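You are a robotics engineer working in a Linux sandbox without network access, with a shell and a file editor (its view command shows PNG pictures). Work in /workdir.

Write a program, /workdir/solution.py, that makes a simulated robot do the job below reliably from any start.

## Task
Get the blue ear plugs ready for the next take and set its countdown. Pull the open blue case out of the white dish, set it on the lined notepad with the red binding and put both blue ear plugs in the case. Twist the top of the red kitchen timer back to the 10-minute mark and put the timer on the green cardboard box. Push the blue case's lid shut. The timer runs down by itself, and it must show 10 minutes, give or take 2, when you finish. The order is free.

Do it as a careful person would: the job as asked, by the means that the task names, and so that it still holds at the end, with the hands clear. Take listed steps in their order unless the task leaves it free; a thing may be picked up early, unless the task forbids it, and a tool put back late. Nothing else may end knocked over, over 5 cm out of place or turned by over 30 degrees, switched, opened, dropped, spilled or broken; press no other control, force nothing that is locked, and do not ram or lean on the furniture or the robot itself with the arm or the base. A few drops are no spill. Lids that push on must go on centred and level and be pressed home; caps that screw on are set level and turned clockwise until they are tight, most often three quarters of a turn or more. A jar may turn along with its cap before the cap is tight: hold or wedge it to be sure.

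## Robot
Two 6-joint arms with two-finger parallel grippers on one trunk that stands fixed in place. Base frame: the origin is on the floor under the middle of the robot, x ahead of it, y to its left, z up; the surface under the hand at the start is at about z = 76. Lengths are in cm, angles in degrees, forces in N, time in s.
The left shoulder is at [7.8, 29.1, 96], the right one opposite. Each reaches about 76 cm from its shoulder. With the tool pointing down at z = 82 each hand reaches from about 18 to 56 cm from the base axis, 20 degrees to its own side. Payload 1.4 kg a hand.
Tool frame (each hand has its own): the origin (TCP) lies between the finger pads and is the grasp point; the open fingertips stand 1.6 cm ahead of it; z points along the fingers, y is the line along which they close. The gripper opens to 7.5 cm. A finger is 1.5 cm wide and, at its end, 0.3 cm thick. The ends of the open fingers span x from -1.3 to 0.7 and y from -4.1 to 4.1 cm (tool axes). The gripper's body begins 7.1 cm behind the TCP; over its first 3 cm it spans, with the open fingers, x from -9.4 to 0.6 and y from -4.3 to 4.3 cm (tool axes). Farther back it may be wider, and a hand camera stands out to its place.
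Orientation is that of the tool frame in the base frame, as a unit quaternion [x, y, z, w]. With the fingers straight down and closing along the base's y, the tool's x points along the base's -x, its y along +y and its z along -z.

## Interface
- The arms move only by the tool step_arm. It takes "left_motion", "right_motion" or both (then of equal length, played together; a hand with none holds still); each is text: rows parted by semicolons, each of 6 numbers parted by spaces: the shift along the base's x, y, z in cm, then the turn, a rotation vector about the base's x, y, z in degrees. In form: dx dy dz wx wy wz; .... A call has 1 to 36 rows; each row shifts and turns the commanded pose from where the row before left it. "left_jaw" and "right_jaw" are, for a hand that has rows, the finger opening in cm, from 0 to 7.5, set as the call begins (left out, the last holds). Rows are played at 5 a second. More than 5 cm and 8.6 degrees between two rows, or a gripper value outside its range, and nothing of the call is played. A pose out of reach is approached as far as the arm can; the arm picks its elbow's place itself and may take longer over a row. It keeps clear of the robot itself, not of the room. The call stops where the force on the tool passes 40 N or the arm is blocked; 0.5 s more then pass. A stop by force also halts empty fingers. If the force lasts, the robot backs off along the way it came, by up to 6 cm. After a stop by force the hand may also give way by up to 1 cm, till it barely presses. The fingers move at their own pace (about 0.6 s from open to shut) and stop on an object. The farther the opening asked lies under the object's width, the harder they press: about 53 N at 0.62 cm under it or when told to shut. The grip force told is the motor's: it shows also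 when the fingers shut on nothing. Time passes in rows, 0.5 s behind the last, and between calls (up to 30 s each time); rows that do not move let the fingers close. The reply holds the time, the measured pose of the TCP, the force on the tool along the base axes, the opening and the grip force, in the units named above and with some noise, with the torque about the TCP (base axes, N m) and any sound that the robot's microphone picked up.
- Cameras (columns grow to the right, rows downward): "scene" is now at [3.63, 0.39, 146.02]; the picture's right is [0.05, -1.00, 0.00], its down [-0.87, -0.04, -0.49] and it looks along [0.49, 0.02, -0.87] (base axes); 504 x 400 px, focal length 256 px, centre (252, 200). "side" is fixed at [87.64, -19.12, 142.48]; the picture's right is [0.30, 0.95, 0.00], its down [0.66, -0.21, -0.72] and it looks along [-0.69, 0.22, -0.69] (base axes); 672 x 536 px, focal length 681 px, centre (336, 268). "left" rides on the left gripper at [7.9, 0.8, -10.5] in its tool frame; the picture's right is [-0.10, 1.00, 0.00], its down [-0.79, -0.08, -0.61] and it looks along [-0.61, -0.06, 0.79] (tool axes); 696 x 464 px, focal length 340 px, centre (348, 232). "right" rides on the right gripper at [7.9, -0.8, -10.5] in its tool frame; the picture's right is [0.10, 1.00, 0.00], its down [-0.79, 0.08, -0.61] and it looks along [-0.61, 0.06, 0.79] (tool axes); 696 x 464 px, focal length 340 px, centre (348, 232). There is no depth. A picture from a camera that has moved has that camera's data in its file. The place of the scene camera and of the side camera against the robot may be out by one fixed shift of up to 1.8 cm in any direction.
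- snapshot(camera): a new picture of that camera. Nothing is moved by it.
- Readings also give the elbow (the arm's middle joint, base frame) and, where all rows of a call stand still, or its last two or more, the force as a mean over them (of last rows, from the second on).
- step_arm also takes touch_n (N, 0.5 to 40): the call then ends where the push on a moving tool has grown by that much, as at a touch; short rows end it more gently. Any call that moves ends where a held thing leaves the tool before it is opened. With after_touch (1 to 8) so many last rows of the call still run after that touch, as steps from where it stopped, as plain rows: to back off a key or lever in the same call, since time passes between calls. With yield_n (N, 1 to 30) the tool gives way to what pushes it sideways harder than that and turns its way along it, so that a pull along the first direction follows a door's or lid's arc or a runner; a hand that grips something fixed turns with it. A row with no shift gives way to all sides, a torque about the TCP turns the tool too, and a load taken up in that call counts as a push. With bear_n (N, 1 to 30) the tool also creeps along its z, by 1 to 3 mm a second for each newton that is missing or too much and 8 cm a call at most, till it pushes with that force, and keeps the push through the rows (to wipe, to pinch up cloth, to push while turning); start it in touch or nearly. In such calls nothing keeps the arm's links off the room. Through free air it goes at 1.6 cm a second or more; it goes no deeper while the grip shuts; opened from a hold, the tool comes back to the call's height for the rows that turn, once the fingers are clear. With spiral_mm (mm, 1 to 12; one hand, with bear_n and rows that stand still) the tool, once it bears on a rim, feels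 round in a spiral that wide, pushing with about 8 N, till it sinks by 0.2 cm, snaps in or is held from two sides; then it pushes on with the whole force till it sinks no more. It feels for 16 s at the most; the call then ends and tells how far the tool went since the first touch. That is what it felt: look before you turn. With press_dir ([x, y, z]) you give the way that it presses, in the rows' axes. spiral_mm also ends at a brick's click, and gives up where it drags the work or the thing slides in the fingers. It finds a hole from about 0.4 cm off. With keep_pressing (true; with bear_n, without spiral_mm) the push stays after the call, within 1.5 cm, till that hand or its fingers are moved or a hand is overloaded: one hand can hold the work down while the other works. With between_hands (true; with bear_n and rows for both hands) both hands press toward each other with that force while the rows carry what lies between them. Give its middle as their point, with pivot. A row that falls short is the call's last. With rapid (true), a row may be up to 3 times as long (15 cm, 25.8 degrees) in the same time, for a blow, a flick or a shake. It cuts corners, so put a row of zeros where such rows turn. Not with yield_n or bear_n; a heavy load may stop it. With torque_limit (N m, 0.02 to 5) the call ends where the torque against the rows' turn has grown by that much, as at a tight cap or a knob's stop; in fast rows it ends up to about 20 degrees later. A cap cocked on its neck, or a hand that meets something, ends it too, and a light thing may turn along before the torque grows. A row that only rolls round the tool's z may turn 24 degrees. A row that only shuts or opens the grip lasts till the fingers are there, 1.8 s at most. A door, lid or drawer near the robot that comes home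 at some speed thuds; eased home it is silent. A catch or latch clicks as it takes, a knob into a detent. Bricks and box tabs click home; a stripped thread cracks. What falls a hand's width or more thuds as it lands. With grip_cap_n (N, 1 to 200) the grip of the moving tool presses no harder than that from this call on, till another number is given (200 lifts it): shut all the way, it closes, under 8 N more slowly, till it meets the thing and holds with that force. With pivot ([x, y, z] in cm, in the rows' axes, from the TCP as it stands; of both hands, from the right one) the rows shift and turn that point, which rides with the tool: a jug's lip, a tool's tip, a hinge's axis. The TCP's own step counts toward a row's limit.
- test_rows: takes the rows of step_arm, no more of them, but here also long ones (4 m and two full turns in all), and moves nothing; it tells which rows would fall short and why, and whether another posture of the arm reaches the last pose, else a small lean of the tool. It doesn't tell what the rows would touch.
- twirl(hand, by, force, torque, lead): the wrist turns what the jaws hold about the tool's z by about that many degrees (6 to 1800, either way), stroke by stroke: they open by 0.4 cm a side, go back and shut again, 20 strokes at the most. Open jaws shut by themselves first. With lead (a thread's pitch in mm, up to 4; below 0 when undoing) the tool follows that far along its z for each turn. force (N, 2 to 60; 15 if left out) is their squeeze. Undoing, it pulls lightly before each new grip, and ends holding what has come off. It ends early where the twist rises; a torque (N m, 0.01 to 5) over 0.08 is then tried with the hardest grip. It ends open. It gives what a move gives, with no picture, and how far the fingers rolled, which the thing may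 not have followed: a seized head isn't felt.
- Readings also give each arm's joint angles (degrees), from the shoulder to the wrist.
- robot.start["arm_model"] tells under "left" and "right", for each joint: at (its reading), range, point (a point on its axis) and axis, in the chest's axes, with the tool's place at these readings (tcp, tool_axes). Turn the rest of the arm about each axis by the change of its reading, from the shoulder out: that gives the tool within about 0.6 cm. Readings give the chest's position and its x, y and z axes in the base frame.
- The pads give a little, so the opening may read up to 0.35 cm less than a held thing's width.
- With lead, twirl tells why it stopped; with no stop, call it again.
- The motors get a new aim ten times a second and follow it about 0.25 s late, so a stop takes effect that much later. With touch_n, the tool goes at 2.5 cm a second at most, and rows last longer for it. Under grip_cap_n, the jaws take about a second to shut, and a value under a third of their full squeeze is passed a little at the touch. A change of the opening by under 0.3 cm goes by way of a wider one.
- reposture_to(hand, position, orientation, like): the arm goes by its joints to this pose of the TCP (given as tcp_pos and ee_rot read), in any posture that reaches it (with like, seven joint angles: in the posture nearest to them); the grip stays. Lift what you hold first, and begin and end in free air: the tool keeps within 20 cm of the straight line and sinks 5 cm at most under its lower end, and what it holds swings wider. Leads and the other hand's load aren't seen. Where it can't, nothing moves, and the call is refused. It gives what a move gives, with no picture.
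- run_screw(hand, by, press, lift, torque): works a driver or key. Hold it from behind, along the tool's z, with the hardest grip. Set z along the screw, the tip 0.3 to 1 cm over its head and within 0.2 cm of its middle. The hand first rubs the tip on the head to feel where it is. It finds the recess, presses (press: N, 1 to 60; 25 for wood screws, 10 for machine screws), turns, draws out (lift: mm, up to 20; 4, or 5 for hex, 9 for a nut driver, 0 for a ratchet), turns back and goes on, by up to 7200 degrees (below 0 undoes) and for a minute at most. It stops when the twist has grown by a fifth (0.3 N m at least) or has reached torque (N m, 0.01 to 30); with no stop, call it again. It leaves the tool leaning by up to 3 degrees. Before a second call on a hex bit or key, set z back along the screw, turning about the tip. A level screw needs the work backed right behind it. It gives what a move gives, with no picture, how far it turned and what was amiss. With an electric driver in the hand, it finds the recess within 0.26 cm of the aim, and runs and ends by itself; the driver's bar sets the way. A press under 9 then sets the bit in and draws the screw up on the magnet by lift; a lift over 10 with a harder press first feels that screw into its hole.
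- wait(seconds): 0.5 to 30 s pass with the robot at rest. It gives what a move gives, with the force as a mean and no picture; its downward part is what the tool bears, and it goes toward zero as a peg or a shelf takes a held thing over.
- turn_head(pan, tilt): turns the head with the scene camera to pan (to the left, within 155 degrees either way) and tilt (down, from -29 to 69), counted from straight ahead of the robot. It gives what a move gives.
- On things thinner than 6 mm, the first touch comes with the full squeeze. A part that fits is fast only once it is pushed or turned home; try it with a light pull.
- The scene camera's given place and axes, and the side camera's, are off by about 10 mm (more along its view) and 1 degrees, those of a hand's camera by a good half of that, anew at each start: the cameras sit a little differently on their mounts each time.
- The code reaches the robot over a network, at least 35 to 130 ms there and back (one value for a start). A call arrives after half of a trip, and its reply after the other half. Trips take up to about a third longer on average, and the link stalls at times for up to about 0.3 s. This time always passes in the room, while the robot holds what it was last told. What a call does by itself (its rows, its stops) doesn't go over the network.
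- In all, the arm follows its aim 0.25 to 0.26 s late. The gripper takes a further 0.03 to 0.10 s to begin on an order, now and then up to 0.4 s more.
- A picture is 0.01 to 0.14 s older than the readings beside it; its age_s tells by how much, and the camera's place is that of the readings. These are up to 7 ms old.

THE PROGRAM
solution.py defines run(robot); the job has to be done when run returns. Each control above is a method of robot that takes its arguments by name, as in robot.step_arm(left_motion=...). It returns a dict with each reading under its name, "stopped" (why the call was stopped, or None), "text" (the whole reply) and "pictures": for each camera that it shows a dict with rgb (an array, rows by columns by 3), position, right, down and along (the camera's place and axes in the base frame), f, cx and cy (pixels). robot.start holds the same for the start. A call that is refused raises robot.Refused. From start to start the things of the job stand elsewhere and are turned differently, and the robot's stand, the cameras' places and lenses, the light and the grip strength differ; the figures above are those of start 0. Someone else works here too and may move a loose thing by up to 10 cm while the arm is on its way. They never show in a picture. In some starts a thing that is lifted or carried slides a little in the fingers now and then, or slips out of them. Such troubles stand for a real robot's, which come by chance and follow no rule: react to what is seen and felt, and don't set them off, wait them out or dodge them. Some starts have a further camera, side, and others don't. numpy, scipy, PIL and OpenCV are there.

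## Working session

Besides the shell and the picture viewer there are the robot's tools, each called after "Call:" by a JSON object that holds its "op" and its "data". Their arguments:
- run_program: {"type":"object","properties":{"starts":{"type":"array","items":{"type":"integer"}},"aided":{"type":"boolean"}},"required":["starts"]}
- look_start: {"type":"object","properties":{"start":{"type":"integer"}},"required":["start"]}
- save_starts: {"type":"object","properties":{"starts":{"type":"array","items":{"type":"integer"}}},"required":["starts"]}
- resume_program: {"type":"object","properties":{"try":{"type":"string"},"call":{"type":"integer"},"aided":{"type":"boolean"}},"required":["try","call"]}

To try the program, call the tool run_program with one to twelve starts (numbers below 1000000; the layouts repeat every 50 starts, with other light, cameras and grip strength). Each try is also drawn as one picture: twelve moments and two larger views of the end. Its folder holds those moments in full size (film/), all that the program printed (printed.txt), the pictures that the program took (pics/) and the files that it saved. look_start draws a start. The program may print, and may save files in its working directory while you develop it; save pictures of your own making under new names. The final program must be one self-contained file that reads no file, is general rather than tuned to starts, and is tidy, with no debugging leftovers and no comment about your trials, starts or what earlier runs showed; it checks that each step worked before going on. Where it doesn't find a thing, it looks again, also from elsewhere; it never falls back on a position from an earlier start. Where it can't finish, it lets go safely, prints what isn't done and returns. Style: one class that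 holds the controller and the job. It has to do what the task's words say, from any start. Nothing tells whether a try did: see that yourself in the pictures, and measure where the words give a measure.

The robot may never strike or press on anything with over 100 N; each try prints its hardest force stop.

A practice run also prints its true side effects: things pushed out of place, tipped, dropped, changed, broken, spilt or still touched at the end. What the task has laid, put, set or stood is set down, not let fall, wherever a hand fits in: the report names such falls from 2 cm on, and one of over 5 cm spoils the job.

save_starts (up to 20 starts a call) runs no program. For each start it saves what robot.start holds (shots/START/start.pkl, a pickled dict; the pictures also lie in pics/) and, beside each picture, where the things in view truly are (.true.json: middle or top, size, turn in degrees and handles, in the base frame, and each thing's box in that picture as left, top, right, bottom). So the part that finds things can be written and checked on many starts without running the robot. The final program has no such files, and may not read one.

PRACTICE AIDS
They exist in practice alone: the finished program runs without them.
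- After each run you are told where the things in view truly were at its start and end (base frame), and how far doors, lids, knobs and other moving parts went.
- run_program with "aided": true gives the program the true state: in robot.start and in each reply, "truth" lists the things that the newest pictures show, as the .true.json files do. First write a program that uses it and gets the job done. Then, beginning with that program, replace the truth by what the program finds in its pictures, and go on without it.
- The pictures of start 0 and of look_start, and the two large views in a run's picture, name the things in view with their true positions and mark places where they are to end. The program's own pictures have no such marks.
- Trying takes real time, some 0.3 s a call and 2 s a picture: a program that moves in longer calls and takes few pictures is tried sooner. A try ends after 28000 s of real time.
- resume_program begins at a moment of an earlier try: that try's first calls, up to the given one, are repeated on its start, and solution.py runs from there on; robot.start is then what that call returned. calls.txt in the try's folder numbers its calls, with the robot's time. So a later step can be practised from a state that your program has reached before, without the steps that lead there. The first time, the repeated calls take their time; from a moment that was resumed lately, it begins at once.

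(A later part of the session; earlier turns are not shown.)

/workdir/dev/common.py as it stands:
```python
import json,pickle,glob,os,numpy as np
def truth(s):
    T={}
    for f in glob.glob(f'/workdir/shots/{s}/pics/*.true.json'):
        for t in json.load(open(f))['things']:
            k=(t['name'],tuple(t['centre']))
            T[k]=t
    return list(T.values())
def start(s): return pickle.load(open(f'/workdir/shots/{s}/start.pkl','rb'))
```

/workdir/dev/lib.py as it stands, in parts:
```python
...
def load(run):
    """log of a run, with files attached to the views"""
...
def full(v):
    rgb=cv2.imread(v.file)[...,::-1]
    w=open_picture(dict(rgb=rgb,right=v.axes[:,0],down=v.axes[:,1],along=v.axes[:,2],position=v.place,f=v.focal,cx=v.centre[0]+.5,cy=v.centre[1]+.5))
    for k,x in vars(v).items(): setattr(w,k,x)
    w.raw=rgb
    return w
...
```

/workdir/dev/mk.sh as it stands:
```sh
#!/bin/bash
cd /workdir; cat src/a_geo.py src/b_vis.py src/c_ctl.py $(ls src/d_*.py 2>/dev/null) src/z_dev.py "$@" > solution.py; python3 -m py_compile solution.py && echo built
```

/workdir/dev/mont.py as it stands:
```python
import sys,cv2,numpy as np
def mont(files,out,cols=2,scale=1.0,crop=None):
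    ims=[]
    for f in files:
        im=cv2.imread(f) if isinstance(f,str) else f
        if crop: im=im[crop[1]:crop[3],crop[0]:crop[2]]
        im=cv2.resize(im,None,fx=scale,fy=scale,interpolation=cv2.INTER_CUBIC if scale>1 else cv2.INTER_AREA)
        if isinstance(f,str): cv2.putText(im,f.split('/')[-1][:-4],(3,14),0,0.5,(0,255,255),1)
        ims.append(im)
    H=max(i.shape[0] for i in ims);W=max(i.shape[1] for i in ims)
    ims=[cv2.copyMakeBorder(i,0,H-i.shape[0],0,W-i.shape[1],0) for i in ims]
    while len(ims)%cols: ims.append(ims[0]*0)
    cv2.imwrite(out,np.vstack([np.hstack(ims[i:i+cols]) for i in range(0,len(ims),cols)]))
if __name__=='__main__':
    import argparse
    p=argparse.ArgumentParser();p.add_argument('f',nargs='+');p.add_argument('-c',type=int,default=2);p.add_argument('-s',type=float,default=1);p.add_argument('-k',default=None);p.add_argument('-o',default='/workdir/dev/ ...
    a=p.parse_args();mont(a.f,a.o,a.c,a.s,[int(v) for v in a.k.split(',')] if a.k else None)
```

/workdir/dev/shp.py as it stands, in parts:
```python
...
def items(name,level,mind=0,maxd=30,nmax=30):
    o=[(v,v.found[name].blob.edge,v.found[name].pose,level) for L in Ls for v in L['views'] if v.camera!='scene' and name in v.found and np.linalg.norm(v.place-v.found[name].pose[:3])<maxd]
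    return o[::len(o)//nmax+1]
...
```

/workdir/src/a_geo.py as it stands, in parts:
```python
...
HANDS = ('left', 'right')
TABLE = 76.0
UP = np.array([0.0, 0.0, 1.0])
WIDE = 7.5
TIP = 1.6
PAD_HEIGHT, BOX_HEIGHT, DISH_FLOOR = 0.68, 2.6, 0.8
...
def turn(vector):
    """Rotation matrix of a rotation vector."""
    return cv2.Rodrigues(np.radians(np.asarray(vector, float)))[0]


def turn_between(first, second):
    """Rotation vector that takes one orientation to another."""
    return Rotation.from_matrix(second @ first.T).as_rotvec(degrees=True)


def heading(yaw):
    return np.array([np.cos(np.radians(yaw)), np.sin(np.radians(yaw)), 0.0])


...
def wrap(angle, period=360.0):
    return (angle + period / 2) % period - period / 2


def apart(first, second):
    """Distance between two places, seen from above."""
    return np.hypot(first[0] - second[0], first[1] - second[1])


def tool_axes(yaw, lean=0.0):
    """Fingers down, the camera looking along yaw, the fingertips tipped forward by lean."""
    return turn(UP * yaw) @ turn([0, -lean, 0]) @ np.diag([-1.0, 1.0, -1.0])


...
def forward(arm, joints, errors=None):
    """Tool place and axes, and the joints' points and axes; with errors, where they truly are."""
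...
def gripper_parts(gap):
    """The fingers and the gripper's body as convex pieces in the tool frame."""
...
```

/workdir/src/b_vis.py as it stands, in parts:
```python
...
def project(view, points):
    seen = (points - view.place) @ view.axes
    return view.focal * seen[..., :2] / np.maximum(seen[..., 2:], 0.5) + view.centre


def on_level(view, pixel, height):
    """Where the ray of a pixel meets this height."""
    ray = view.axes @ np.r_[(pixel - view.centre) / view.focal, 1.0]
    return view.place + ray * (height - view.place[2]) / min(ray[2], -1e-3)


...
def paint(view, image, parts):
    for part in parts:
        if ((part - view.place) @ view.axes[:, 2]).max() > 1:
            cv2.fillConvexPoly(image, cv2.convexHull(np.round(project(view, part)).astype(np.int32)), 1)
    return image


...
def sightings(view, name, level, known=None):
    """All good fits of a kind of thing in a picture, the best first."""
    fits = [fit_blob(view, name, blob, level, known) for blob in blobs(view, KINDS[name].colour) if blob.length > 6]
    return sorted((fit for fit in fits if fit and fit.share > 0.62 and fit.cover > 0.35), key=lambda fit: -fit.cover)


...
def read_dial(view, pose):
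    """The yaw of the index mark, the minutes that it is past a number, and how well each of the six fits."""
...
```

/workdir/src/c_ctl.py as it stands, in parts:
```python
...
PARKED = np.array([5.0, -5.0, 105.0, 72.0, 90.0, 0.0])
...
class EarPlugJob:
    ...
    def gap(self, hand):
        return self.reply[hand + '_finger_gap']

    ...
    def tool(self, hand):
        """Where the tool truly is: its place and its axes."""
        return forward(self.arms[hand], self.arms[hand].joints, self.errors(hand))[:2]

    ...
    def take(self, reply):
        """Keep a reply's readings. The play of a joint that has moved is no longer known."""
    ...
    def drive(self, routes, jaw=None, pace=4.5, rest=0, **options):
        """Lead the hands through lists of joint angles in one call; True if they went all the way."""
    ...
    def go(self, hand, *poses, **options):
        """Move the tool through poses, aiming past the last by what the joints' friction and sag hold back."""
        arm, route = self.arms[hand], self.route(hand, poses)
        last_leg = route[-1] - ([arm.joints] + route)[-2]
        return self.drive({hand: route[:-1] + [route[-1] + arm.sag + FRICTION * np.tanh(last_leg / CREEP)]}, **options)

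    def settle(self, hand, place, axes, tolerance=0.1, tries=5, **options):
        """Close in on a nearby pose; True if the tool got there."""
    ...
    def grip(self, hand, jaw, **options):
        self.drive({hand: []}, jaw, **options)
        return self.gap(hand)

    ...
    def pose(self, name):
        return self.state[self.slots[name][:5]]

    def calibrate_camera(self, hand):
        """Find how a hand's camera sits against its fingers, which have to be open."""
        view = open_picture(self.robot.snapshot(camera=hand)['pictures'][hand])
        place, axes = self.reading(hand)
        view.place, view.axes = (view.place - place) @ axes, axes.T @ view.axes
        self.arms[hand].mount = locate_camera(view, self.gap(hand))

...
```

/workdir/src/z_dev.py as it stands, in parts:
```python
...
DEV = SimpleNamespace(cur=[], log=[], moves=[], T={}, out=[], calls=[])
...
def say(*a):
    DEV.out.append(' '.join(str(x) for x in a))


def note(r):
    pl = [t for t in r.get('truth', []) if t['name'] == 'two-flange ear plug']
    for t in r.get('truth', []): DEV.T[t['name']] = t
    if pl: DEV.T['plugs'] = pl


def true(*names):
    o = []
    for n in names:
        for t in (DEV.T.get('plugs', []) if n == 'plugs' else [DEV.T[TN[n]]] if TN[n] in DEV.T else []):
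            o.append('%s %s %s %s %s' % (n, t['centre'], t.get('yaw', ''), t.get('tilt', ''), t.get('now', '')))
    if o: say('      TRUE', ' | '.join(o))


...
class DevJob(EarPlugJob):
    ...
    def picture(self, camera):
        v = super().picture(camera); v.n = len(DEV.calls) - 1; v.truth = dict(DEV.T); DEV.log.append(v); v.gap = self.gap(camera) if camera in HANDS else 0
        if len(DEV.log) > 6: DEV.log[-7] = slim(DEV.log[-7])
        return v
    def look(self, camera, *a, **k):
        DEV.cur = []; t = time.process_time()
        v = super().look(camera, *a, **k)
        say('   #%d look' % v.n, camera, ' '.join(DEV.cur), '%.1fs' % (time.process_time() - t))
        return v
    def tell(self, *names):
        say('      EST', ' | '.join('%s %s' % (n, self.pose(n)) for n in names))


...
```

Call:
{"op": "run_program", "data": {"starts": [22], "aided": true}}

```text
start 22: the program ran to its end; ended at 75 s after 109 calls; force stops 0; side effects: none; picture: runs/009_start22/film.png
truly, at the start (base frame, cm): ear plug case middle [50.0, 14.0, 77.6], turned -90.0 degrees; test log pad middle [36.3, 6.3, 76.3], turned 179.0 degrees; two-flange ear plug middle [35.0, 26.0, 76.6], turned 130.0 degrees; two-flange ear plug middle [22.1, 15.2, 76.6], turned 173.0 degrees; dial middle [36.0, -10.0, 80.8], turned to 104.2 degrees (shut 0.0, open 355.0); kitchen timer middle [36.0, -10.0, 77.7], turned -90.0 degrees; large ear plug box middle [51.3, -14.4, 77.3], turned -167.0 degrees; ear plug case lid middle [46.7, 14.0, 80.1], turned to 120.0 degrees (shut 0.0, open 170.0); drying dish middle [50.0, 14.0, 77.2], turned -90.0 degrees; table tripod middle [50.1, -37.7, 94.2], turned -90.0 degrees; pocket camera middle [50.0, -40.1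, 109.4], turned -112.0 degrees; camera swivel arm middle [50.6, -38.5, 114.3], turned to -0.0 degrees (shut -90.0, open 90.0); camera head middle [50.3, -39.5, 114.6], turned to -0.0 degrees (shut -45.0, open 45.0); mobile phone middle [45.3, -45.4, 108.4], turned -112.0 degrees; camera cable middle [61.4, -33.1, 89.2]; right mouse button middle [64.8, -20.4, 78.5], slid to -0.0 (shut 0.0, open 0.1)
truly, at the end (base frame, cm): ear plug case middle [50.0, 14.0, 77.6], turned -90.0 degrees; test log pad middle [36.3, 6.3, 76.3], turned 179.0 degrees; two-flange ear plug middle [35.0, 26.0, 76.6], turned 130.0 degrees; two-flange ear plug middle [22.1, 15.2, 76.6], turned 173.0 degrees; dial middle [36.0, -10.0, 80.8], turned to 96.7 degrees (shut 0.0, open 355.0); kitchen timer middle [36.0, -10.0, 77.7], turned -90.0 degrees; large ear plug box middle [51.3, -14.4, 77.3], turned -167.0 degrees; ear plug case lid middle [46.7, 14.0, 80.1], turned to 120.0 degrees (shut 0.0, open 170.0); drying dish middle [50.0, 14.0, 77.2], turned -90.0 degrees; table tripod middle [50.1, -37.7, 94.2], turned -90.0 degrees; camera swivel arm middle [50.6, -38.5, 114.3], turned to -0.0 degrees (shut -90.0, open 90.0); camera head middle [50.3, -39.5, 114.6], turned to -0.0 degrees (shut -45.0, open 45.0); camera cable middle [61.4, -33.1, 89.2]; laptop power plug middle [66.3, -26.8, 83.8], turned -154.0 degrees; right mouse button middle [64.8, -20.4, 78.5], slid to -0.0 (shut 0.0, open 0.1); mouse wheel middle [65.5, -21.6, 78.4], turned to -0.0 degrees (shut 0.0, open 360.0)
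truly, parts that move: dial turns from 0 (shut) to 355 (open) degrees: 104.2 at the start, 96.7 to 104.2 on the way, 96.7 at the end; ear plug case lid turns from 0 (shut) to 170 (open) degrees: 120 at the start, 120 to 120 on the way, 120 at the end; camera swivel arm turns from -90 (shut) to 90 (open) degrees: -0 at the start, -0 to -0 on the way, -0 at the end; camera head turns from -45 (shut) to 45 (open) degrees: -0 at the start, -0 to -0 on the way, -0 at the end; right mouse button slides from 0 (shut) to 1 (open) mm: -0 at the start, -0 to -0 on the way, -0 at the end; mouse wheel turns from 0 (shut) to 360 (open) degrees: -0 at the start, -0 to -0 on the way, -0 at the end; ear plug case lid turns from 0 (shut) to 170 (open) degrees: 120 at the start, 120 to 120 on the way, 120 at the end; ear plug case lid turns from 0 (shut) to 170 (open) degrees: 26 at the start, 26 to 26 on the way, 26 at the end
```

```bash
cd /workdir; grep -v "^#" runs/009_start22/out.txt | sed 's/settle//; s/  */ /g; s/0\././g' | tr '\n' ' ' | sed 's/\] \([0-9]\)/]\n\1/g'; cd dev;  cat > t.py <<'EOF'
from lib import *
for r in ('007','009'):
    L=load(r);arm=L['arms']['left'];err=L['state'][L['slots']['left']].copy();err[17:]=0
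    X=[];Y=[];k=0;A={}
    mv=[m for m in L['moves'] if m[0]=='left'];idx=[i for i,c in enumerate(L['calls']) if c[0]=='step_arm' and 'left_motion' in c[1]]
    for v in L['views']:
        if v.camera=='left' and v.n>9:
            v=full(v);p,R=forward(arm,v.joints,err)[:2];v.place,v.axes=p+R@arm.mount[0],R@arm.mount[1]
            paint(v,v.hidden,[q@R.T+p for q in gripper_parts(7.5)]);v.hidden=cv2.dilate(v.hidden,np.ones((7,7),np.uint8))
            f=sightings(v,'case',76.8)[0]; c=on_level(v,project(v,f.pose[:3]),76.8)
            m=mv[max(i for i,n in enumerate(idx) if n<v.n)]
            X.append(np.r_[1,m[3]-m[4]]);Y.append(np.r_[c[:2],f.pose[:3]])
    X=np.array(X);Y=np.array(Y);print(r,'std',Y.std(0)*10,'mm');
    W=np.linalg.lstsq(X,Y,rcond=None)[0];print('after',(Y-X@W).std(0)*10);print(W[1:,:2].T*10);print((Y-Y.mean(0))[:,:2].T*10)
EOF
python3 t.py
```

```text
 #5 look scene not(1) box(0) tim(0) dis(0) cas(0) .1s  #6 look left not(3) box(1) .1s  #7 look right not(2) tim(2) cas(4) .2s  #9 look left not(6) box(4) cas(1) .3s 0  [ .12 -.07 .3 ]  [-.04 -. .06]
1  [-.02 -.02 -.05]
2  [-.22 .06 -.19]  [-.06 .1 -.17]  [-.03 .01 .1 ]  [-.02 . .04]
3  [-.14 -. -.03]  [-.14 .01 -.02]  [-.07 -.01 -.06]
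4  [ .05 -.07 -.13]  [-.05 .05 -.11]  [-.06 .01 -.13]  [ . .03 -.08]  [ .04 -.01 -. ]
5  [ .05 -.08 .07]  [ .02 -.07 . ]
6  [.06 .08 .12]  [ .09 -. .12]  [.14 .04 .1 ]  [ .05 -.01 -.06]
7  [ .07 .01 -. ]  [-.05 -.05 -.12]  [-.04 -.01 -.13]  [-.04 -.02 -.12]  [-.03 -.02 -.12]
8  [-.13 .04 -.11]  [-.05 .03 . ]
9  [-.04 .05 -.01]
10  [-.1 -.01 -.14]  [-.06 .03 . ]
11  [-.1 -.03 .15]  [-.09 -.03 .16]  [-.03 .01 .04]
12  [ .13 -.05 -.01]  [ .08 -.03 .04]  [ .08 -.01 .04]  [ .08 -.03 .01]  [ .04 -. .03]
13  [.21 .02 .06]  [.07 .05 .02]
14  [-.05 .02 .15]  [-.07 .1 -.07]  [-.1 .06 -.06]  [-.03 .07 -.03]
15  [-.05 .03 -.13]  [ .18 -.01 .16]  [ .14 . -.01]  [ .13 .01 -.02]  [ .13 . -.01]
16  [-.06 -.17 -.12]  [-.08 .02 -.19]  [-.09 .01 -.11]  [-.06 . .03]
17  [ .04 -.03 .04]
18  [-.01 .05 .09]  [-.01 .05 .1 ]  [. .04 .11]  [. .04 .1 ]  [ .23 -.03 .06]
19  [-.09 -.03 -.12]  [ .07 -.01 .2 ]  [-.01 .06 -.16]  [-. -.02 -. ]
20  [-.01 . -.09]  [-.07 -.19 -.14]  [-.12 -.07 -.11]  [-.14 .01 -.02]  [-.08 -.08 -.02]
21  [.02 .01 .11]  [ .14 -.09 .1 ]  [ .02 . -.09]  [-.01 -.01 -.1 ]  [-.01 -.01 -.1 ]
22  [ .04 -.04 .02]
23  [ .04 .02 -.07] [-.07 -.15 -.17 .21 -.01 -.07] 007 std [0.73 0.86 0.73 0.91 0.72] mm
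after [0.43 0.55 0.58 0.59 0.57]
[[-3.04 -0.83 -0.43 -0.17 -0.13  0.85]
 [-4.56  0.36 -0.17 -0.12  0.96  0.59]]
[[ 0.12 -0.41 -0.67  0.91  0.14 -0.62  0.1  -0.03 -0.99  0.38 -1.51  0.45  0.29 -0.    0.31  1.33 -0.14 -0.36  0.11  0.49  1.36 -1.48 -1.1  -0.04  0.66  0.71]
 [-1.97  0.29 -0.68 -0.01  1.06  0.08  1.05  0.95 -0.83  0.03 -1.14  1.34  0.94  0.36  0.39  0.75 -1.05 -1.29 -0.04 -1.02 -0.05 -0.05  1.09 -0.57 -0.33  0.72]]
009 std [0.57 0.97 0.54 0.89 0.51] mm
after [0.28 0.48 0.34 0.49 0.37]
[[-2.14 -0.47  0.6   0.76  0.73 -0.44]
 [-3.18  1.22  1.29  0.27  2.91 -2.31]]
[[ 0.28  0.98 -0.79 -0.52  0.02  0.77 -0.39  0.14 -0.88 -0.02  0.08 -0.36  0.77 -0.07 -0.96 -0.09  0.05  0.4  -0.67 -0.04 -0.6   0.31  1.21  0.39]
 [ 1.36  0.34  0.7   1.3  -0.77  0.59 -1.08  0.4  -0.43  1.43 -0.74  1.75  0.51 -1.44 -0.46 -1.54  0.7   0.84 -0.84 -1.04 -0.25 -0.62  0.55 -1.26]]
```

View /workdir/runs/006_start25/film.png

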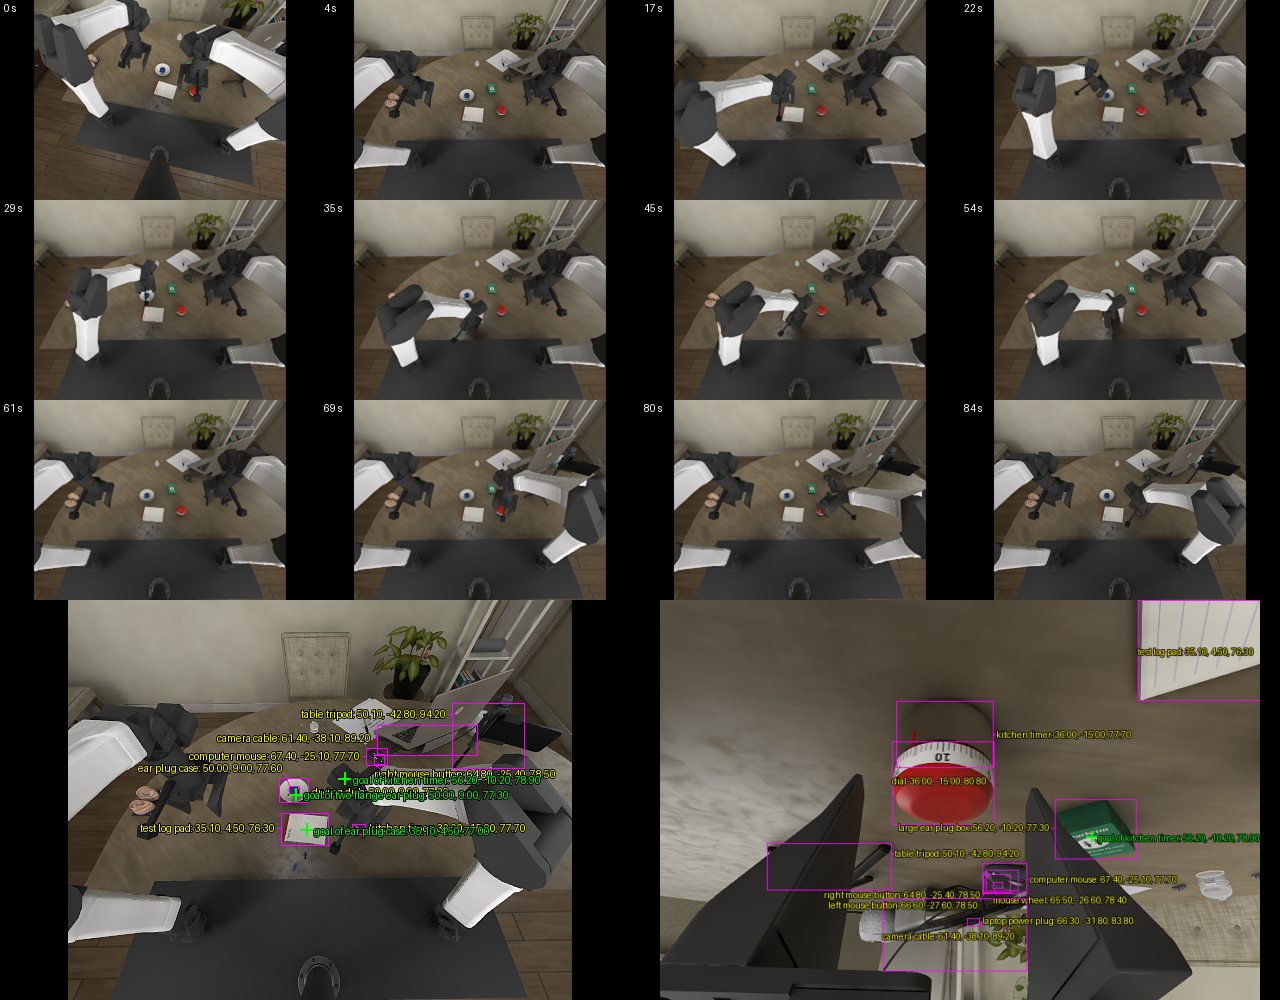

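```bash
cd /workdir; ls runs/006_start25/film; cd dev; python3 -c "
from lib import *
L=load('009');a=L['arms']['left'];print(a.ranges.T);p,R,P,D=forward(a,a.joints);print((P-p)@R,P[:2])
for t in truth(25): print({k:v for k,v in t.items() if k in('name','centre','size','yaw')})
"
```

```text
00_0s.png
01_4s.png
02_17s.png
03_22s.png
04_29s.png
05_35s.png
06_45s.png
07_54s.png
08_61s.png
09_69s.png
10_80s.png
11_84s.png
[[-148.  -88.    2.  -88.    2. -118.]
 [ 173.  118.  175.   88.  178.  118.]]
[[ 37.18  -9.08 -13.56]
 [ 34.3   -8.7  -17.06]
 [ 16.61  -6.26 -36.52]
 [ -4.53  -0.55 -24.01]
 [ -8.26   0.87 -16.63]
 [ -4.41   0.01 -13.11]] [[ 6.01 30.   91.92]
 [ 7.9  29.35 96.01]]
{'name': 'ear plug case', 'centre': [50.0, 9.0, 77.6], 'size': [3.9, 3.9, 1.6], 'yaw': -90.0}
{'name': 'test log pad', 'centre': [35.1, 4.5, 76.3], 'size': [10.5, 14.8, 0.7], 'yaw': -7.0}
{'name': 'two-flange ear plug', 'centre': [21.8, 7.4, 76.6], 'size': [2.6, 1.1, 1.2], 'yaw': -17.0}
{'name': 'two-flange ear plug', 'centre': [25.5, 4.2, 76.6], 'size': [2.6, 1.1, 1.2], 'yaw': 6.0}
{'name': 'dial', 'centre': [36.0, -15.0, 80.8]}
{'name': 'kitchen timer', 'centre': [36.0, -15.0, 77.7], 'size': [6.2, 6.2, 3.4], 'yaw': -90.0}
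{'name': 'large ear plug box', 'centre': [56.2, -10.2, 77.3], 'size': [6.0, 9.0, 2.6], 'yaw': 95.0}
{'name': 'ear plug case lid', 'centre': [46.7, 9.0, 80.1]}
{'name': 'drying dish', 'centre': [50.0, 9.0, 77.2], 'size': [11.0, 11.0, 2.4], 'yaw': -90.0}
{'name': 'table tripod', 'centre': [50.1, -42.8, 94.2], 'size': [16.5, 19.1, 36.7], 'yaw': -90.0}
```

```bash
cd /workdir; cat > dev/ex5.py <<'EOF'


def experiment(j):
    j.drive({h: [PARKED] for h in HANDS}, WIDE, rest=1)
    arm = j.arms['left']
    for k, (yaw, lean, y, z) in enumerate([(0, 0, 5, 78), (0, 15, 5, 78), (0, 30, 5, 78), (0, 45, 5, 79), (-30, 0, 5, 78), (-60, 0, 5, 78), (-90, 0, 5, 78), (-120, 0, 5, 78), (-150, 0, 0, 78), (30, 0, 5, 78), (-60, 25, 5, 78), (-90, 25, 5, 78), (0, 0, 25, 78), (-60, 0, 25, 78), (60, 0, 25, 78), (0, 0, -10, 78), (0, 0, 5, 84), (0, 0, 5, 90), (0, 30, 25, 80)]):
        poses = [forward(arm, arm.aim)[:2], (np.array([36., y, 84]), tool_axes(yaw / 2, lean)), (np.array([36., y, z]), tool_axes(yaw, lean))] + [(np.array([x, y, z], float), tool_axes(yaw, lean)) for x in np.arange(35, 7, -1)]
        rows = [np.r_[b[0] - a[0], turn_between(a[1], b[1])] for a, b in zip(poses, poses[1:])]
        r = j.robot.test_rows(left_motion='; '.join(' '.join(f'{v:.3f}' for v in row) for row in rows))
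        if k == 0: say(r)
        say(yaw, lean, y, z, r['text'][:330].replace('\n', '|'))
    say(j.robot.test_rows(left_motion='0 0 1 0 0 0'))
    j.grip('left', 7)
EOF
dev/mk.sh dev/ex5.py
```

```text
built
```

Call:
{"op": "run_program", "data": {"starts": [22], "aided": true}}

```text
start 22: the program ran to its end; ended at 4 s after 22 calls; force stops 0; side effects: none; picture: runs/010_start22/film.png
truly, at the start (base frame, cm): ear plug case middle [50.0, 14.0, 77.6], turned -90.0 degrees; test log pad middle [36.3, 6.3, 76.3], turned 179.0 degrees; two-flange ear plug middle [35.0, 26.0, 76.6], turned 130.0 degrees; two-flange ear plug middle [22.1, 15.2, 76.6], turned 173.0 degrees; dial middle [36.0, -10.0, 80.8], turned to 104.2 degrees (shut 0.0, open 355.0); kitchen timer middle [36.0, -10.0, 77.7], turned -90.0 degrees; large ear plug box middle [51.3, -14.4, 77.3], turned -167.0 degrees; ear plug case lid middle [46.7, 14.0, 80.1], turned to 120.0 degrees (shut 0.0, open 170.0); drying dish middle [50.0, 14.0, 77.2], turned -90.0 degrees; table tripod middle [50.1, -37.7, 94.2], turned -90.0 degrees; pocket camera middle [50.0, -40.1, 109.4], turned -112.0 degrees; camera swivel arm middle [50.6, -38.5, 114.3], turned to -0.0 degrees (shut -90.0, open 90.0); camera head middle [50.3, -39.5, 114.6], turned to -0.0 degrees (shut -45.0, open 45.0); mobile phone middle [45.3, -45.4, 108.4], turned -112.0 degrees; camera cable middle [61.4, -33.1, 89.2]; right mouse button middle [64.8, -20.4, 78.5], slid to -0.0 (shut 0.0, open 0.1)
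truly, at the end (base frame, cm): ear plug case middle [50.0, 14.0, 77.6], turned -90.0 degrees; test log pad middle [36.3, 6.3, 76.3], turned 179.0 degrees; two-flange ear plug middle [35.0, 26.0, 76.6], turned 130.0 degrees; two-flange ear plug middle [22.1, 15.2, 76.6], turned 173.0 degrees; dial middle [36.0, -10.0, 80.8], turned to 103.8 degrees (shut 0.0, open 355.0); kitchen timer middle [36.0, -10.0, 77.7], turned -90.0 degrees; large ear plug box middle [51.3, -14.4, 77.3], turned -167.0 degrees; ear plug case lid middle [46.7, 14.0, 80.1], turned to 120.0 degrees (shut 0.0, open 170.0); table tripod middle [50.1, -37.7, 94.2], turned -90.0 degrees; camera swivel arm middle [50.6, -38.5, 114.3], turned to -0.0 degrees (shut -90.0, open 90.0); camera head middle [50.3, -39.5, 114.6], turned to -0.0 degrees (shut -45.0, open 45.0); drying dish middle [50.0, 14.0, 77.2], turned -90.0 degrees; camera cable middle [61.4, -33.1, 89.2]; laptop power plug middle [66.3, -26.8, 83.8], turned -154.0 degrees; right mouse button middle [64.8, -20.4, 78.5], slid to -0.0 (shut 0.0, open 0.1); mouse wheel middle [65.5, -21.6, 78.4], turned to -0.0 degrees (shut 0.0, open 360.0)
truly, parts that move: dial turns from 0 (shut) to 355 (open) degrees: 104.2 at the start, 103.8 to 104.2 on the way, 103.8 at the end; ear plug case lid turns from 0 (shut) to 170 (open) degrees: 120 at the start, 120 to 120 on the way, 120 at the end; camera swivel arm turns from -90 (shut) to 90 (open) degrees: -0 at the start, -0 to -0 on the way, -0 at the end; camera head turns from -45 (shut) to 45 (open) degrees: -0 at the start, -0 to -0 on the way, -0 at the end; right mouse button slides from 0 (shut) to 1 (open) mm: -0 at the start, -0 to -0 on the way, -0 at the end; mouse wheel turns from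 0 (shut) to 360 (open) degrees: -0 at the start, -0 to -0 on the way, -0 at the end
```

```bash
cd /workdir; head -3 runs/010*/out.txt | tail -1 | cut -c1-900; tail -n +4 runs/010*/out.txt | cut -c1-230
```

```text
{'stopped': None, 'text': "left hand would fall short: row 22, 23, 24, 25, 26, 27, 28, 29, 30 (row 22: the arm would meet the robot's body; short by 1.2 cm and 0.0 degrees; no clear posture reaches the last pose from here)", 'left hand would fall short': "row 22, 23, 24, 25, 26, 27, 28, 29, 30 (row 22: the arm would meet the robot's body; short by 1.2 cm and 0.0 degrees; no clear posture reaches the last pose from here)", 'truth': [{'name': 'ear plug case', 'centre': [50.0, 14.0, 77.6], 'size': [3.9, 3.9, 1.6], 'yaw': -90.0, 'tilt': 0, 'foot_top_z': [76.8, 78.4]}, {'name': 'test log pad', 'centre': [36.3, 6.3, 76.3], 'size': [10.5, 14.8, 0.7], 'yaw': 179.0, 'tilt': 0, 'foot_top_z': [76.0, 76.7]}, {'name': 'two-flange ear plug', 'centre': [35.0, 26.0, 76.6], 'size': [2.6, 1.1, 1.2], 'yaw': 130.0, 'tilt': 7, 'foot_top_z': [75.8, 77.3]}, {'name': 'two-flange ear plug', 'centre': [22.1, 15.2
0 0 5 78 left hand would fall short: row 22, 23, 24, 25, 26, 27, 28, 29, 30 (row 22: the arm would meet the robot's body; short by 1.2 cm and 0.0 degrees; no clear posture reaches the last pose from here)
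0 15 5 78 left hand would fall short: row 14, 20, 21, 22, 23, 24, 25, 26, 27, 28, 29, 30 (row 14: the arm would meet the robot's body; short by 0.8 cm and 0.0 degrees; no clear posture reaches the last pose from here)
0 30 5 78 left hand would fall short: row 7, 8, 9, 10, 11, 12, 13, 14, 15, 16, 17, 18, 19, 20, 21, 22, 23, 24, 25, 26, 27, 28, 29, 30 (row 7: the arm would meet the robot's body; short by 0.5 cm and 0.0 degrees; no clear posture r
0 45 5 79 left hand would fall short: row 6, 7, 8, 9, 10, 11, 12, 13, 14, 15, 16, 17, 18, 19, 20, 21, 22, 23, 24, 25, 26, 27, 28, 29, 30 (row 6: the arm would meet the robot's body; short by 0.4 cm and 0.0 degrees; no clear postur
-30 0 5 78 left hand would fall short: row 19, 20, 21, 22, 23, 24, 25, 26, 27, 28, 29, 30 (row 19: the arm would meet the robot's body; short by 1.2 cm and 0.0 degrees; no clear posture reaches the last pose from here)
-60 0 5 78 left hand would fall short: row 17, 18, 19, 20, 21, 22, 23, 24, 25, 26, 27, 28, 29, 30 (row 17: the arm would meet the robot's body; short by 1.2 cm and 0.0 degrees; no clear posture reaches the last pose from here)
-90 0 5 78 left hand would fall short: row 16, 17, 18, 19, 20, 21, 22, 23, 24, 25, 26, 27, 28, 29, 30 (row 16: the arm would meet the robot's body; short by 0.8 cm and 0.0 degrees; no clear posture reaches the last pose from here)
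-120 0 5 78 left hand would fall short: row 12, 13, 14, 15, 16, 17, 18, 19, 20, 21, 22, 23, 24, 25, 26, 27, 28, 29, 30 (row 12: the arm would meet the robot's body; short by 0.5 cm and 0.0 degrees; no clear posture reaches the las
-150 0 0 78 left hand would fall short: row 11, 12, 13, 14, 15, 16, 17, 18, 19, 20, 21, 22, 23, 24, 25, 26, 27, 28, 29, 30 (row 11: the arm would meet the robot's body; short by 0.6 cm and 0.0 degrees; no clear posture reaches the
30 0 5 78 left hand would fall short: row 19, 20, 21, 22, 23, 24, 25, 26, 27, 28, 29, 30 (row 19: the arm would meet the robot's body; short by 1.0 cm and 0.0 degrees; no clear posture reaches the last pose from here)
-60 25 5 78 left hand would fall short: row 15, 16, 17, 18, 19, 20, 21, 22, 23, 24, 25, 26, 27, 28, 29, 30 (row 15: the arm would meet the robot's body; short by 0.6 cm and 0.0 degrees; no clear posture reaches the last pose from 
-90 25 5 78 left hand would fall short: row 16, 17, 18, 19, 20, 21, 22, 23, 24, 25, 26, 27, 28, 29, 30 (row 16: the arm would meet the robot's body; short by 0.8 cm and 0.0 degrees; no clear posture reaches the last pose from here
0 0 25 78 left hand would fall short: row 20, 21, 22, 23, 24, 25, 26, 27, 28, 29, 30 (row 20: the arm would meet the robot's body; short by 1.1 cm and 0.0 degrees; no clear posture reaches the last pose from here)
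-60 0 25 78 left hand would fall short: row 17, 18, 19, 20, 21, 22, 23, 24, 25, 26, 27, 28, 29, 30 (row 17: the arm would meet the robot's body; short by 1.2 cm and 0.0 degrees; no clear posture reaches the last pose from here)
60 0 25 78 left hand would fall short: row 17, 18, 19, 20, 21, 22, 23, 24, 25, 26, 27, 28, 29, 30 (row 17: the arm would meet the robot's body; short by 1.0 cm and 0.0 degrees; no clear posture reaches the last pose from here)
0 0 -10 78 left hand would fall short: row 1, 22, 23, 24, 25, 26, 27, 28, 29, 30 (row 1: joint 4 at its end (1 is at the shoulder); short by 0.7 cm and 0.0 degrees; no clear posture reaches the last pose from here)
0 0 5 84 left hand would fall short: row 22, 23, 24, 25, 26, 27, 28, 29, 30 (row 22: the arm would meet the robot's body; short by 1.1 cm and 0.0 degrees; no clear posture reaches the last pose from here)
0 0 5 90 every row is in reach
0 30 25 80 left hand would fall short: row 7, 8, 9, 10, 11, 12, 13, 14, 15, 16, 17, 18, 19, 20, 21, 22, 23, 24, 25, 26, 27, 28, 29, 30 (row 7: the arm would meet the robot's body; short by 0.5 cm and 0.0 degrees; no clear posture 
{'stopped': None, 'text': 'every row is in reach', 'every row is in reach': '', 'truth': [{'name': 'ear plug case', 'centre': [50.0, 14.0, 77.6], 'size': [3.9, 3.9, 1.6], 'yaw': -90.0, 'tilt': 0, 'foot_top_z': [76.8, 78.4]}, {'nam
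#22 t=4.4 l [29.9  27.98 99.35] y-5 l8 e [ 0.13  0.06 -0.21] F [1.7, 0.0, 0.7] gap 6.99 0.1  
```

```bash
cd /workdir; cat > dev/ex6.py <<'EOF'


def survey(j):
    j.take(j.robot.turn_head(pan=0, tilt=58))
    j.drive({h: [PARKED] for h in HANDS}, WIDE, rest=1)
    for h in HANDS: j.calibrate_camera(h)
    j.look('scene')
    for h in HANDS: j.look(h)

def at(point, R, tool=(0, 0, TIP)): return np.asarray(point, float) - R @ tool
def hover(p, R, h): d = UP - R[:, 2]; return p + h * d / np.linalg.norm(d), R

def do_case(j):
    h = 'left'; R = tool_axes(-10, 22); g = lambda: at(j.pose('case')[:3] + 0.6 * UP, R)
    j.go(h, hover(g(), R, 8), jaw=5.4); j.look(h)
    j.go(h, (g() + 2 * UP, R), pace=2); j.look(h); j.tell('case')
    j.settle(h, g(), R, 0.15); j.look(h)
    j.grip(h, 0, grip_cap_n=15); j.picture(h); true('case', 'lid'); j.held = 'case'
    p = j.tool(h)[0]; off = p - j.pose('case')[:3]
    j.go(h, (p + 2.8 * UP, R), pace=1.5); j.look(h); true('case', 'lid')
    t = j.pose('notepad')[:3] + PAD_HEIGHT * UP + off
    j.go(h, (t + 2.8 * UP, R), pace=2.5); j.look(h); true('case', 'lid')
    t = j.pose('notepad')[:3] + PAD_HEIGHT * UP + off
    j.go(h, (t - 0.4 * UP, R), pace=0.7); say('down', j.tool(h)[0] - t); j.picture(h); true('case', 'lid')
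    j.go(h, j.tool(h), jaw=5.4); j.held = None; j.levels['case'] = TABLE + PAD_HEIGHT; j.known.discard('case')
    j.go(h, hover(j.tool(h)[0], R, 8), pace=2); j.look(h); true('case', 'lid'); j.tell('case')

def do_plug(j, c, yaw, side):
    h = 'left'; y = -20 + wrap(yaw + 20, 180); R = tool_axes(y); pose = np.r_[c[:2], TABLE, yaw, 0]
    for up in (5, 1.6):
        j.go(h, (at(np.r_[pose[:2], TABLE + up], R), R), jaw=3.2); v = j.look(h)
        pose = min(sightings(v, 'plug', TABLE), key=lambda f: apart(f.pose, pose)).pose; say('plug', pose)
        R = tool_axes(y + wrap(pose[3] - y, 180))
    g = at(np.r_[pose[:2], TABLE + 0.15] + 0.15 * heading(pose[3]), R, (-0.16, 0, TIP))
    j.settle(h, g, R, 0.12); j.picture(h); true('plugs')
    j.grip(h, 0, grip_cap_n=12); j.picture(h); true('plugs')
    j.go(h, (g + 7 * UP, R), pace=2); j.picture(h); true('plugs')
    R = tool_axes(0)
    t = lambda up: at(j.pose('case')[:3] + [0, 0.55 * side, up], R, (-0.16, 0, TIP))
    j.go(h, (t(6.5), R)); j.look(h)
    j.settle(h, t(2.6), R, 0.15); j.look(h); j.tell('case')
    j.settle(h, t(1.0), R, 0.12); j.picture(h); true('plugs', 'case')
    j.grip(h, j.gap(h) + 0.55); j.picture(h); true('plugs', 'case')
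    j.go(h, (t(2.6), R), pace=1); j.picture(h)
    j.go(h, (t(7) + [3, 0, 0], R), jaw=WIDE); j.look(h); true('plugs', 'case')
    j.go(h, (t(2.5) + [4, 0, 0], R)); j.look(h)
    j.go(h, (t(1.5) + [4, 0, 0], tool_axes(0, -15))); j.look(h)
    j.go(h, (t(8) + [3, 0, 0], R))

def do_lid(j):
    h = 'left'; R = tool_axes(0); c = j.pose('case').copy(); S = turn(UP * c[3])
    def tip(u, z): return at(c[:3] + S @ [u, 0, z], R, (-0.85, 0, TIP)), R
    j.go(h, tip(6.0, 8), tip(6.0, 4.0), jaw=0.8, pace=2); j.picture(h)
    for u, z in ((4.5, 4.0), (3.5, 4.2), (2.5, 4.4), (1.5, 4.4), (0.3, 4.2), (-0.8, 3.3), (-1.3, 2.4), (-1.3, 1.8), (-1.3, 1.0), (-1.3, 0.2)):
        j.go(h, tip(u, z), pace=0.6); j.picture(h); true('case', 'lid')
    j.go(h, tip(-2, 7), pace=1.5); j.grip(h, WIDE); j.picture(h); true('case', 'lid', 'plugs')
    j.drive({h: [PARKED]})

def do_timer(j):
    h = 'right'; R = tool_axes(0, 22); g = lambda: at(j.pose('timer')[:3] + 4.0 * UP, R)
    j.go(h, hover(g(), R, 9)); j.look(h)
    j.go(h, hover(g(), R, 3), pace=2); j.look(h)
    j.settle(h, g(), R, 0.15)
    def read():
        v = j.picture(h); f = sightings(v, 'timer', TABLE, j.pose('timer')); r = read_dial(v, f[0].pose if f else j.pose('timer')); say('   dial', len(f), vars(r)); true('timer', 'dial')
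    read(); j.grip(h, 0, grip_cap_n=20); read()
    for k in range(1, 4):
        R = tool_axes(4 * k, 22); j.go(h, (g(), R), pace=1); read()
    for k in range(3, 7):
        R = tool_axes(4 * k, 22); j.go(h, (g() - 1.0 * UP, R), pace=1); read()
    j.go(h, j.tool(h)); j.grip(h, WIDE); read()
    j.go(h, hover(g(), R, 6)); read()

def experiment(j):
    P = DEV.T['plugs']
    survey(j); do_timer(j); j.drive({'right': [PARKED]}); do_case(j)
    for t, side in zip(P, (1, -1)): do_plug(j, t['centre'], t['yaw'], side)
    do_lid(j)
EOF
python3 - <<'EOF'
p='/workdir/src/z_dev.py';s=open(p).read()
s=s.replace("""    for t in r.get('truth', []): DEV.T[t['name']] = t
    if pl: DEV.T['plugs'] = pl""","""    pl = [t for t in pl if t['centre'][0] < 70]
    for t in r.get('truth', []):
        if t['centre'][0] < 74 or 'case' not in t['name']: DEV.T[t['name']] = t
    if pl: DEV.T['plugs'] = pl""")
open(p,'w').write(s)
EOF
dev/mk.sh dev/ex6.py
```

```text
built
```

Call:
{"op": "run_program", "data": {"starts": [22], "aided": true}}

```text
start 22: the program crashed; ended at 70 s after 87 calls; force stops 0; side effects: none; picture: runs/011_start22/film.png
truly, at the start (base frame, cm): ear plug case middle [50.0, 14.0, 77.6], turned -90.0 degrees; test log pad middle [36.3, 6.3, 76.3], turned 179.0 degrees; two-flange ear plug middle [35.0, 26.0, 76.6], turned 130.0 degrees; two-flange ear plug middle [22.1, 15.2, 76.6], turned 173.0 degrees; dial middle [36.0, -10.0, 80.8], turned to 104.2 degrees (shut 0.0, open 355.0); kitchen timer middle [36.0, -10.0, 77.7], turned -90.0 degrees; large ear plug box middle [51.3, -14.4, 77.3], turned -167.0 degrees; ear plug case lid middle [46.7, 14.0, 80.1], turned to 120.0 degrees (shut 0.0, open 170.0); drying dish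 middle [50.0, 14.0, 77.2], turned -90.0 degrees; table tripod middle [50.1, -37.7, 94.2], turned -90.0 degrees; pocket camera middle [50.0, -40.1, 109.4], turned -112.0 degrees; camera swivel arm middle [50.6, -38.5, 114.3], turned to -0.0 degrees (shut -90.0, open 90.0); camera head middle [50.3, -39.5, 114.6], turned to -0.0 degrees (shut -45.0, open 45.0); mobile phone middle [45.3, -45.4, 108.4], turned -112.0 degrees; camera cable middle [61.4, -33.1, 89.2]; right mouse button middle [64.8, -20.4, 78.5], slid to -0.0 (shut 0.0, open 0.1)
truly, at the end (base frame, cm): ear plug case middle [36.3, 6.7, 77.5], turned -86.0 degrees; test log pad middle [36.3, 6.3, 76.3], turned 179.0 degrees; two-flange ear plug middle [36.5, 7.0, 77.4], turned -175.0 degrees; two-flange ear plug middle [22.1, 15.2, 76.6], turned 173.0 degrees; dial middle [36.3, -9.8, 80.8], turned to 86.0 degrees (shut 0.0, open 355.0); kitchen timer middle [36.3, -9.8, 77.7], turned -78.0 degrees; large ear plug box middle [51.3, -14.4, 77.3], turned -167.0 degrees; ear plug case lid middle [33.0, 6.4, 80.0], turned to 120.2 degrees (shut 0.0, open 170.0); table tripod middle [50.1, -37.7, 94.2], turned -90.0 degrees; camera swivel arm middle [50.6, -38.5, 114.3], turned to -0.0 degrees (shut -90.0, open 90.0); camera head middle [50.3, -39.5, 114.6], turned to -0.0 degrees (shut -45.0, open 45.0); drying dish middle [50.0, 14.0, 77.2], turned -90.0 degrees; camera cable middle [61.4, -33.1, 89.2]; laptop power plug middle [66.3, -26.8, 83.8], turned -154.0 degrees; right mouse button middle [64.8, -20.4, 78.5], slid to -0.0 (shut 0.0, open 0.1); mouse wheel middle [65.5, -21.6, 78.4], turned to -0.0 degrees (shut 0.0, open 360.0)
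truly, parts that move: dial turns from 0 (shut) to 355 (open) degrees: 104.2 at the start, 86 to 104.2 on the way, 86 at the end; ear plug case lid turns from 0 (shut) to 170 (open) degrees: 120 at the start, 120 to 120.2 on the way, 120.2 at the end; camera swivel arm turns from -90 (shut) to 90 (open) degrees: -0 at the start, -0 to -0 on the way, -0 at the end; camera head turns from -45 (shut) to 45 (open) degrees: -0 at the start, -0 to -0 on the way, -0 at the end; right mouse button slides from 0 (shut) to 1 (open) mm: -0 at the start, -0 to -0 on the way, -0 at the end; mouse wheel turns from 0 (shut) to 360 (open) degrees: -0 at the start, -0 to -0 on the way, -0 at the end; left mouse button slides from 0 (shut) to 1 (open) mm: -0 at the start, -0 to -0 on the way, -0 at the end; ear plug case lid turns from 0 (shut) to 170 (open) degrees: 120 at the start, 120 to 120 on the way, 120 at the end
Traceback (most recent call last):
  File "solution.py", line 720, in run
    experiment(job)
    ~~~~~~~~~~^^^^^
  File "solution.py", line 804, in experiment
    for t, side in zip(P, (1, -1)): do_plug(j, t['centre'], t['yaw'], side)
                                    ~~~~~~~^^^^^^^^^^^^^^^^^^^^^^^^^^^^^^^^
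  File "solution.py", line 759, in do_plug
    pose = min(sightings(v, 'plug', TABLE), key=lambda f: apart(f.pose, pose)).pose; say('plug', pose)
           ~~~^^^^^^^^^^^^^^^^^^^^^^^^^^^^^^^^^^^^^^^^^^^^^^^^^^^^^^^^^^^^^^^^
ValueError: min() iterable argument is empty
```

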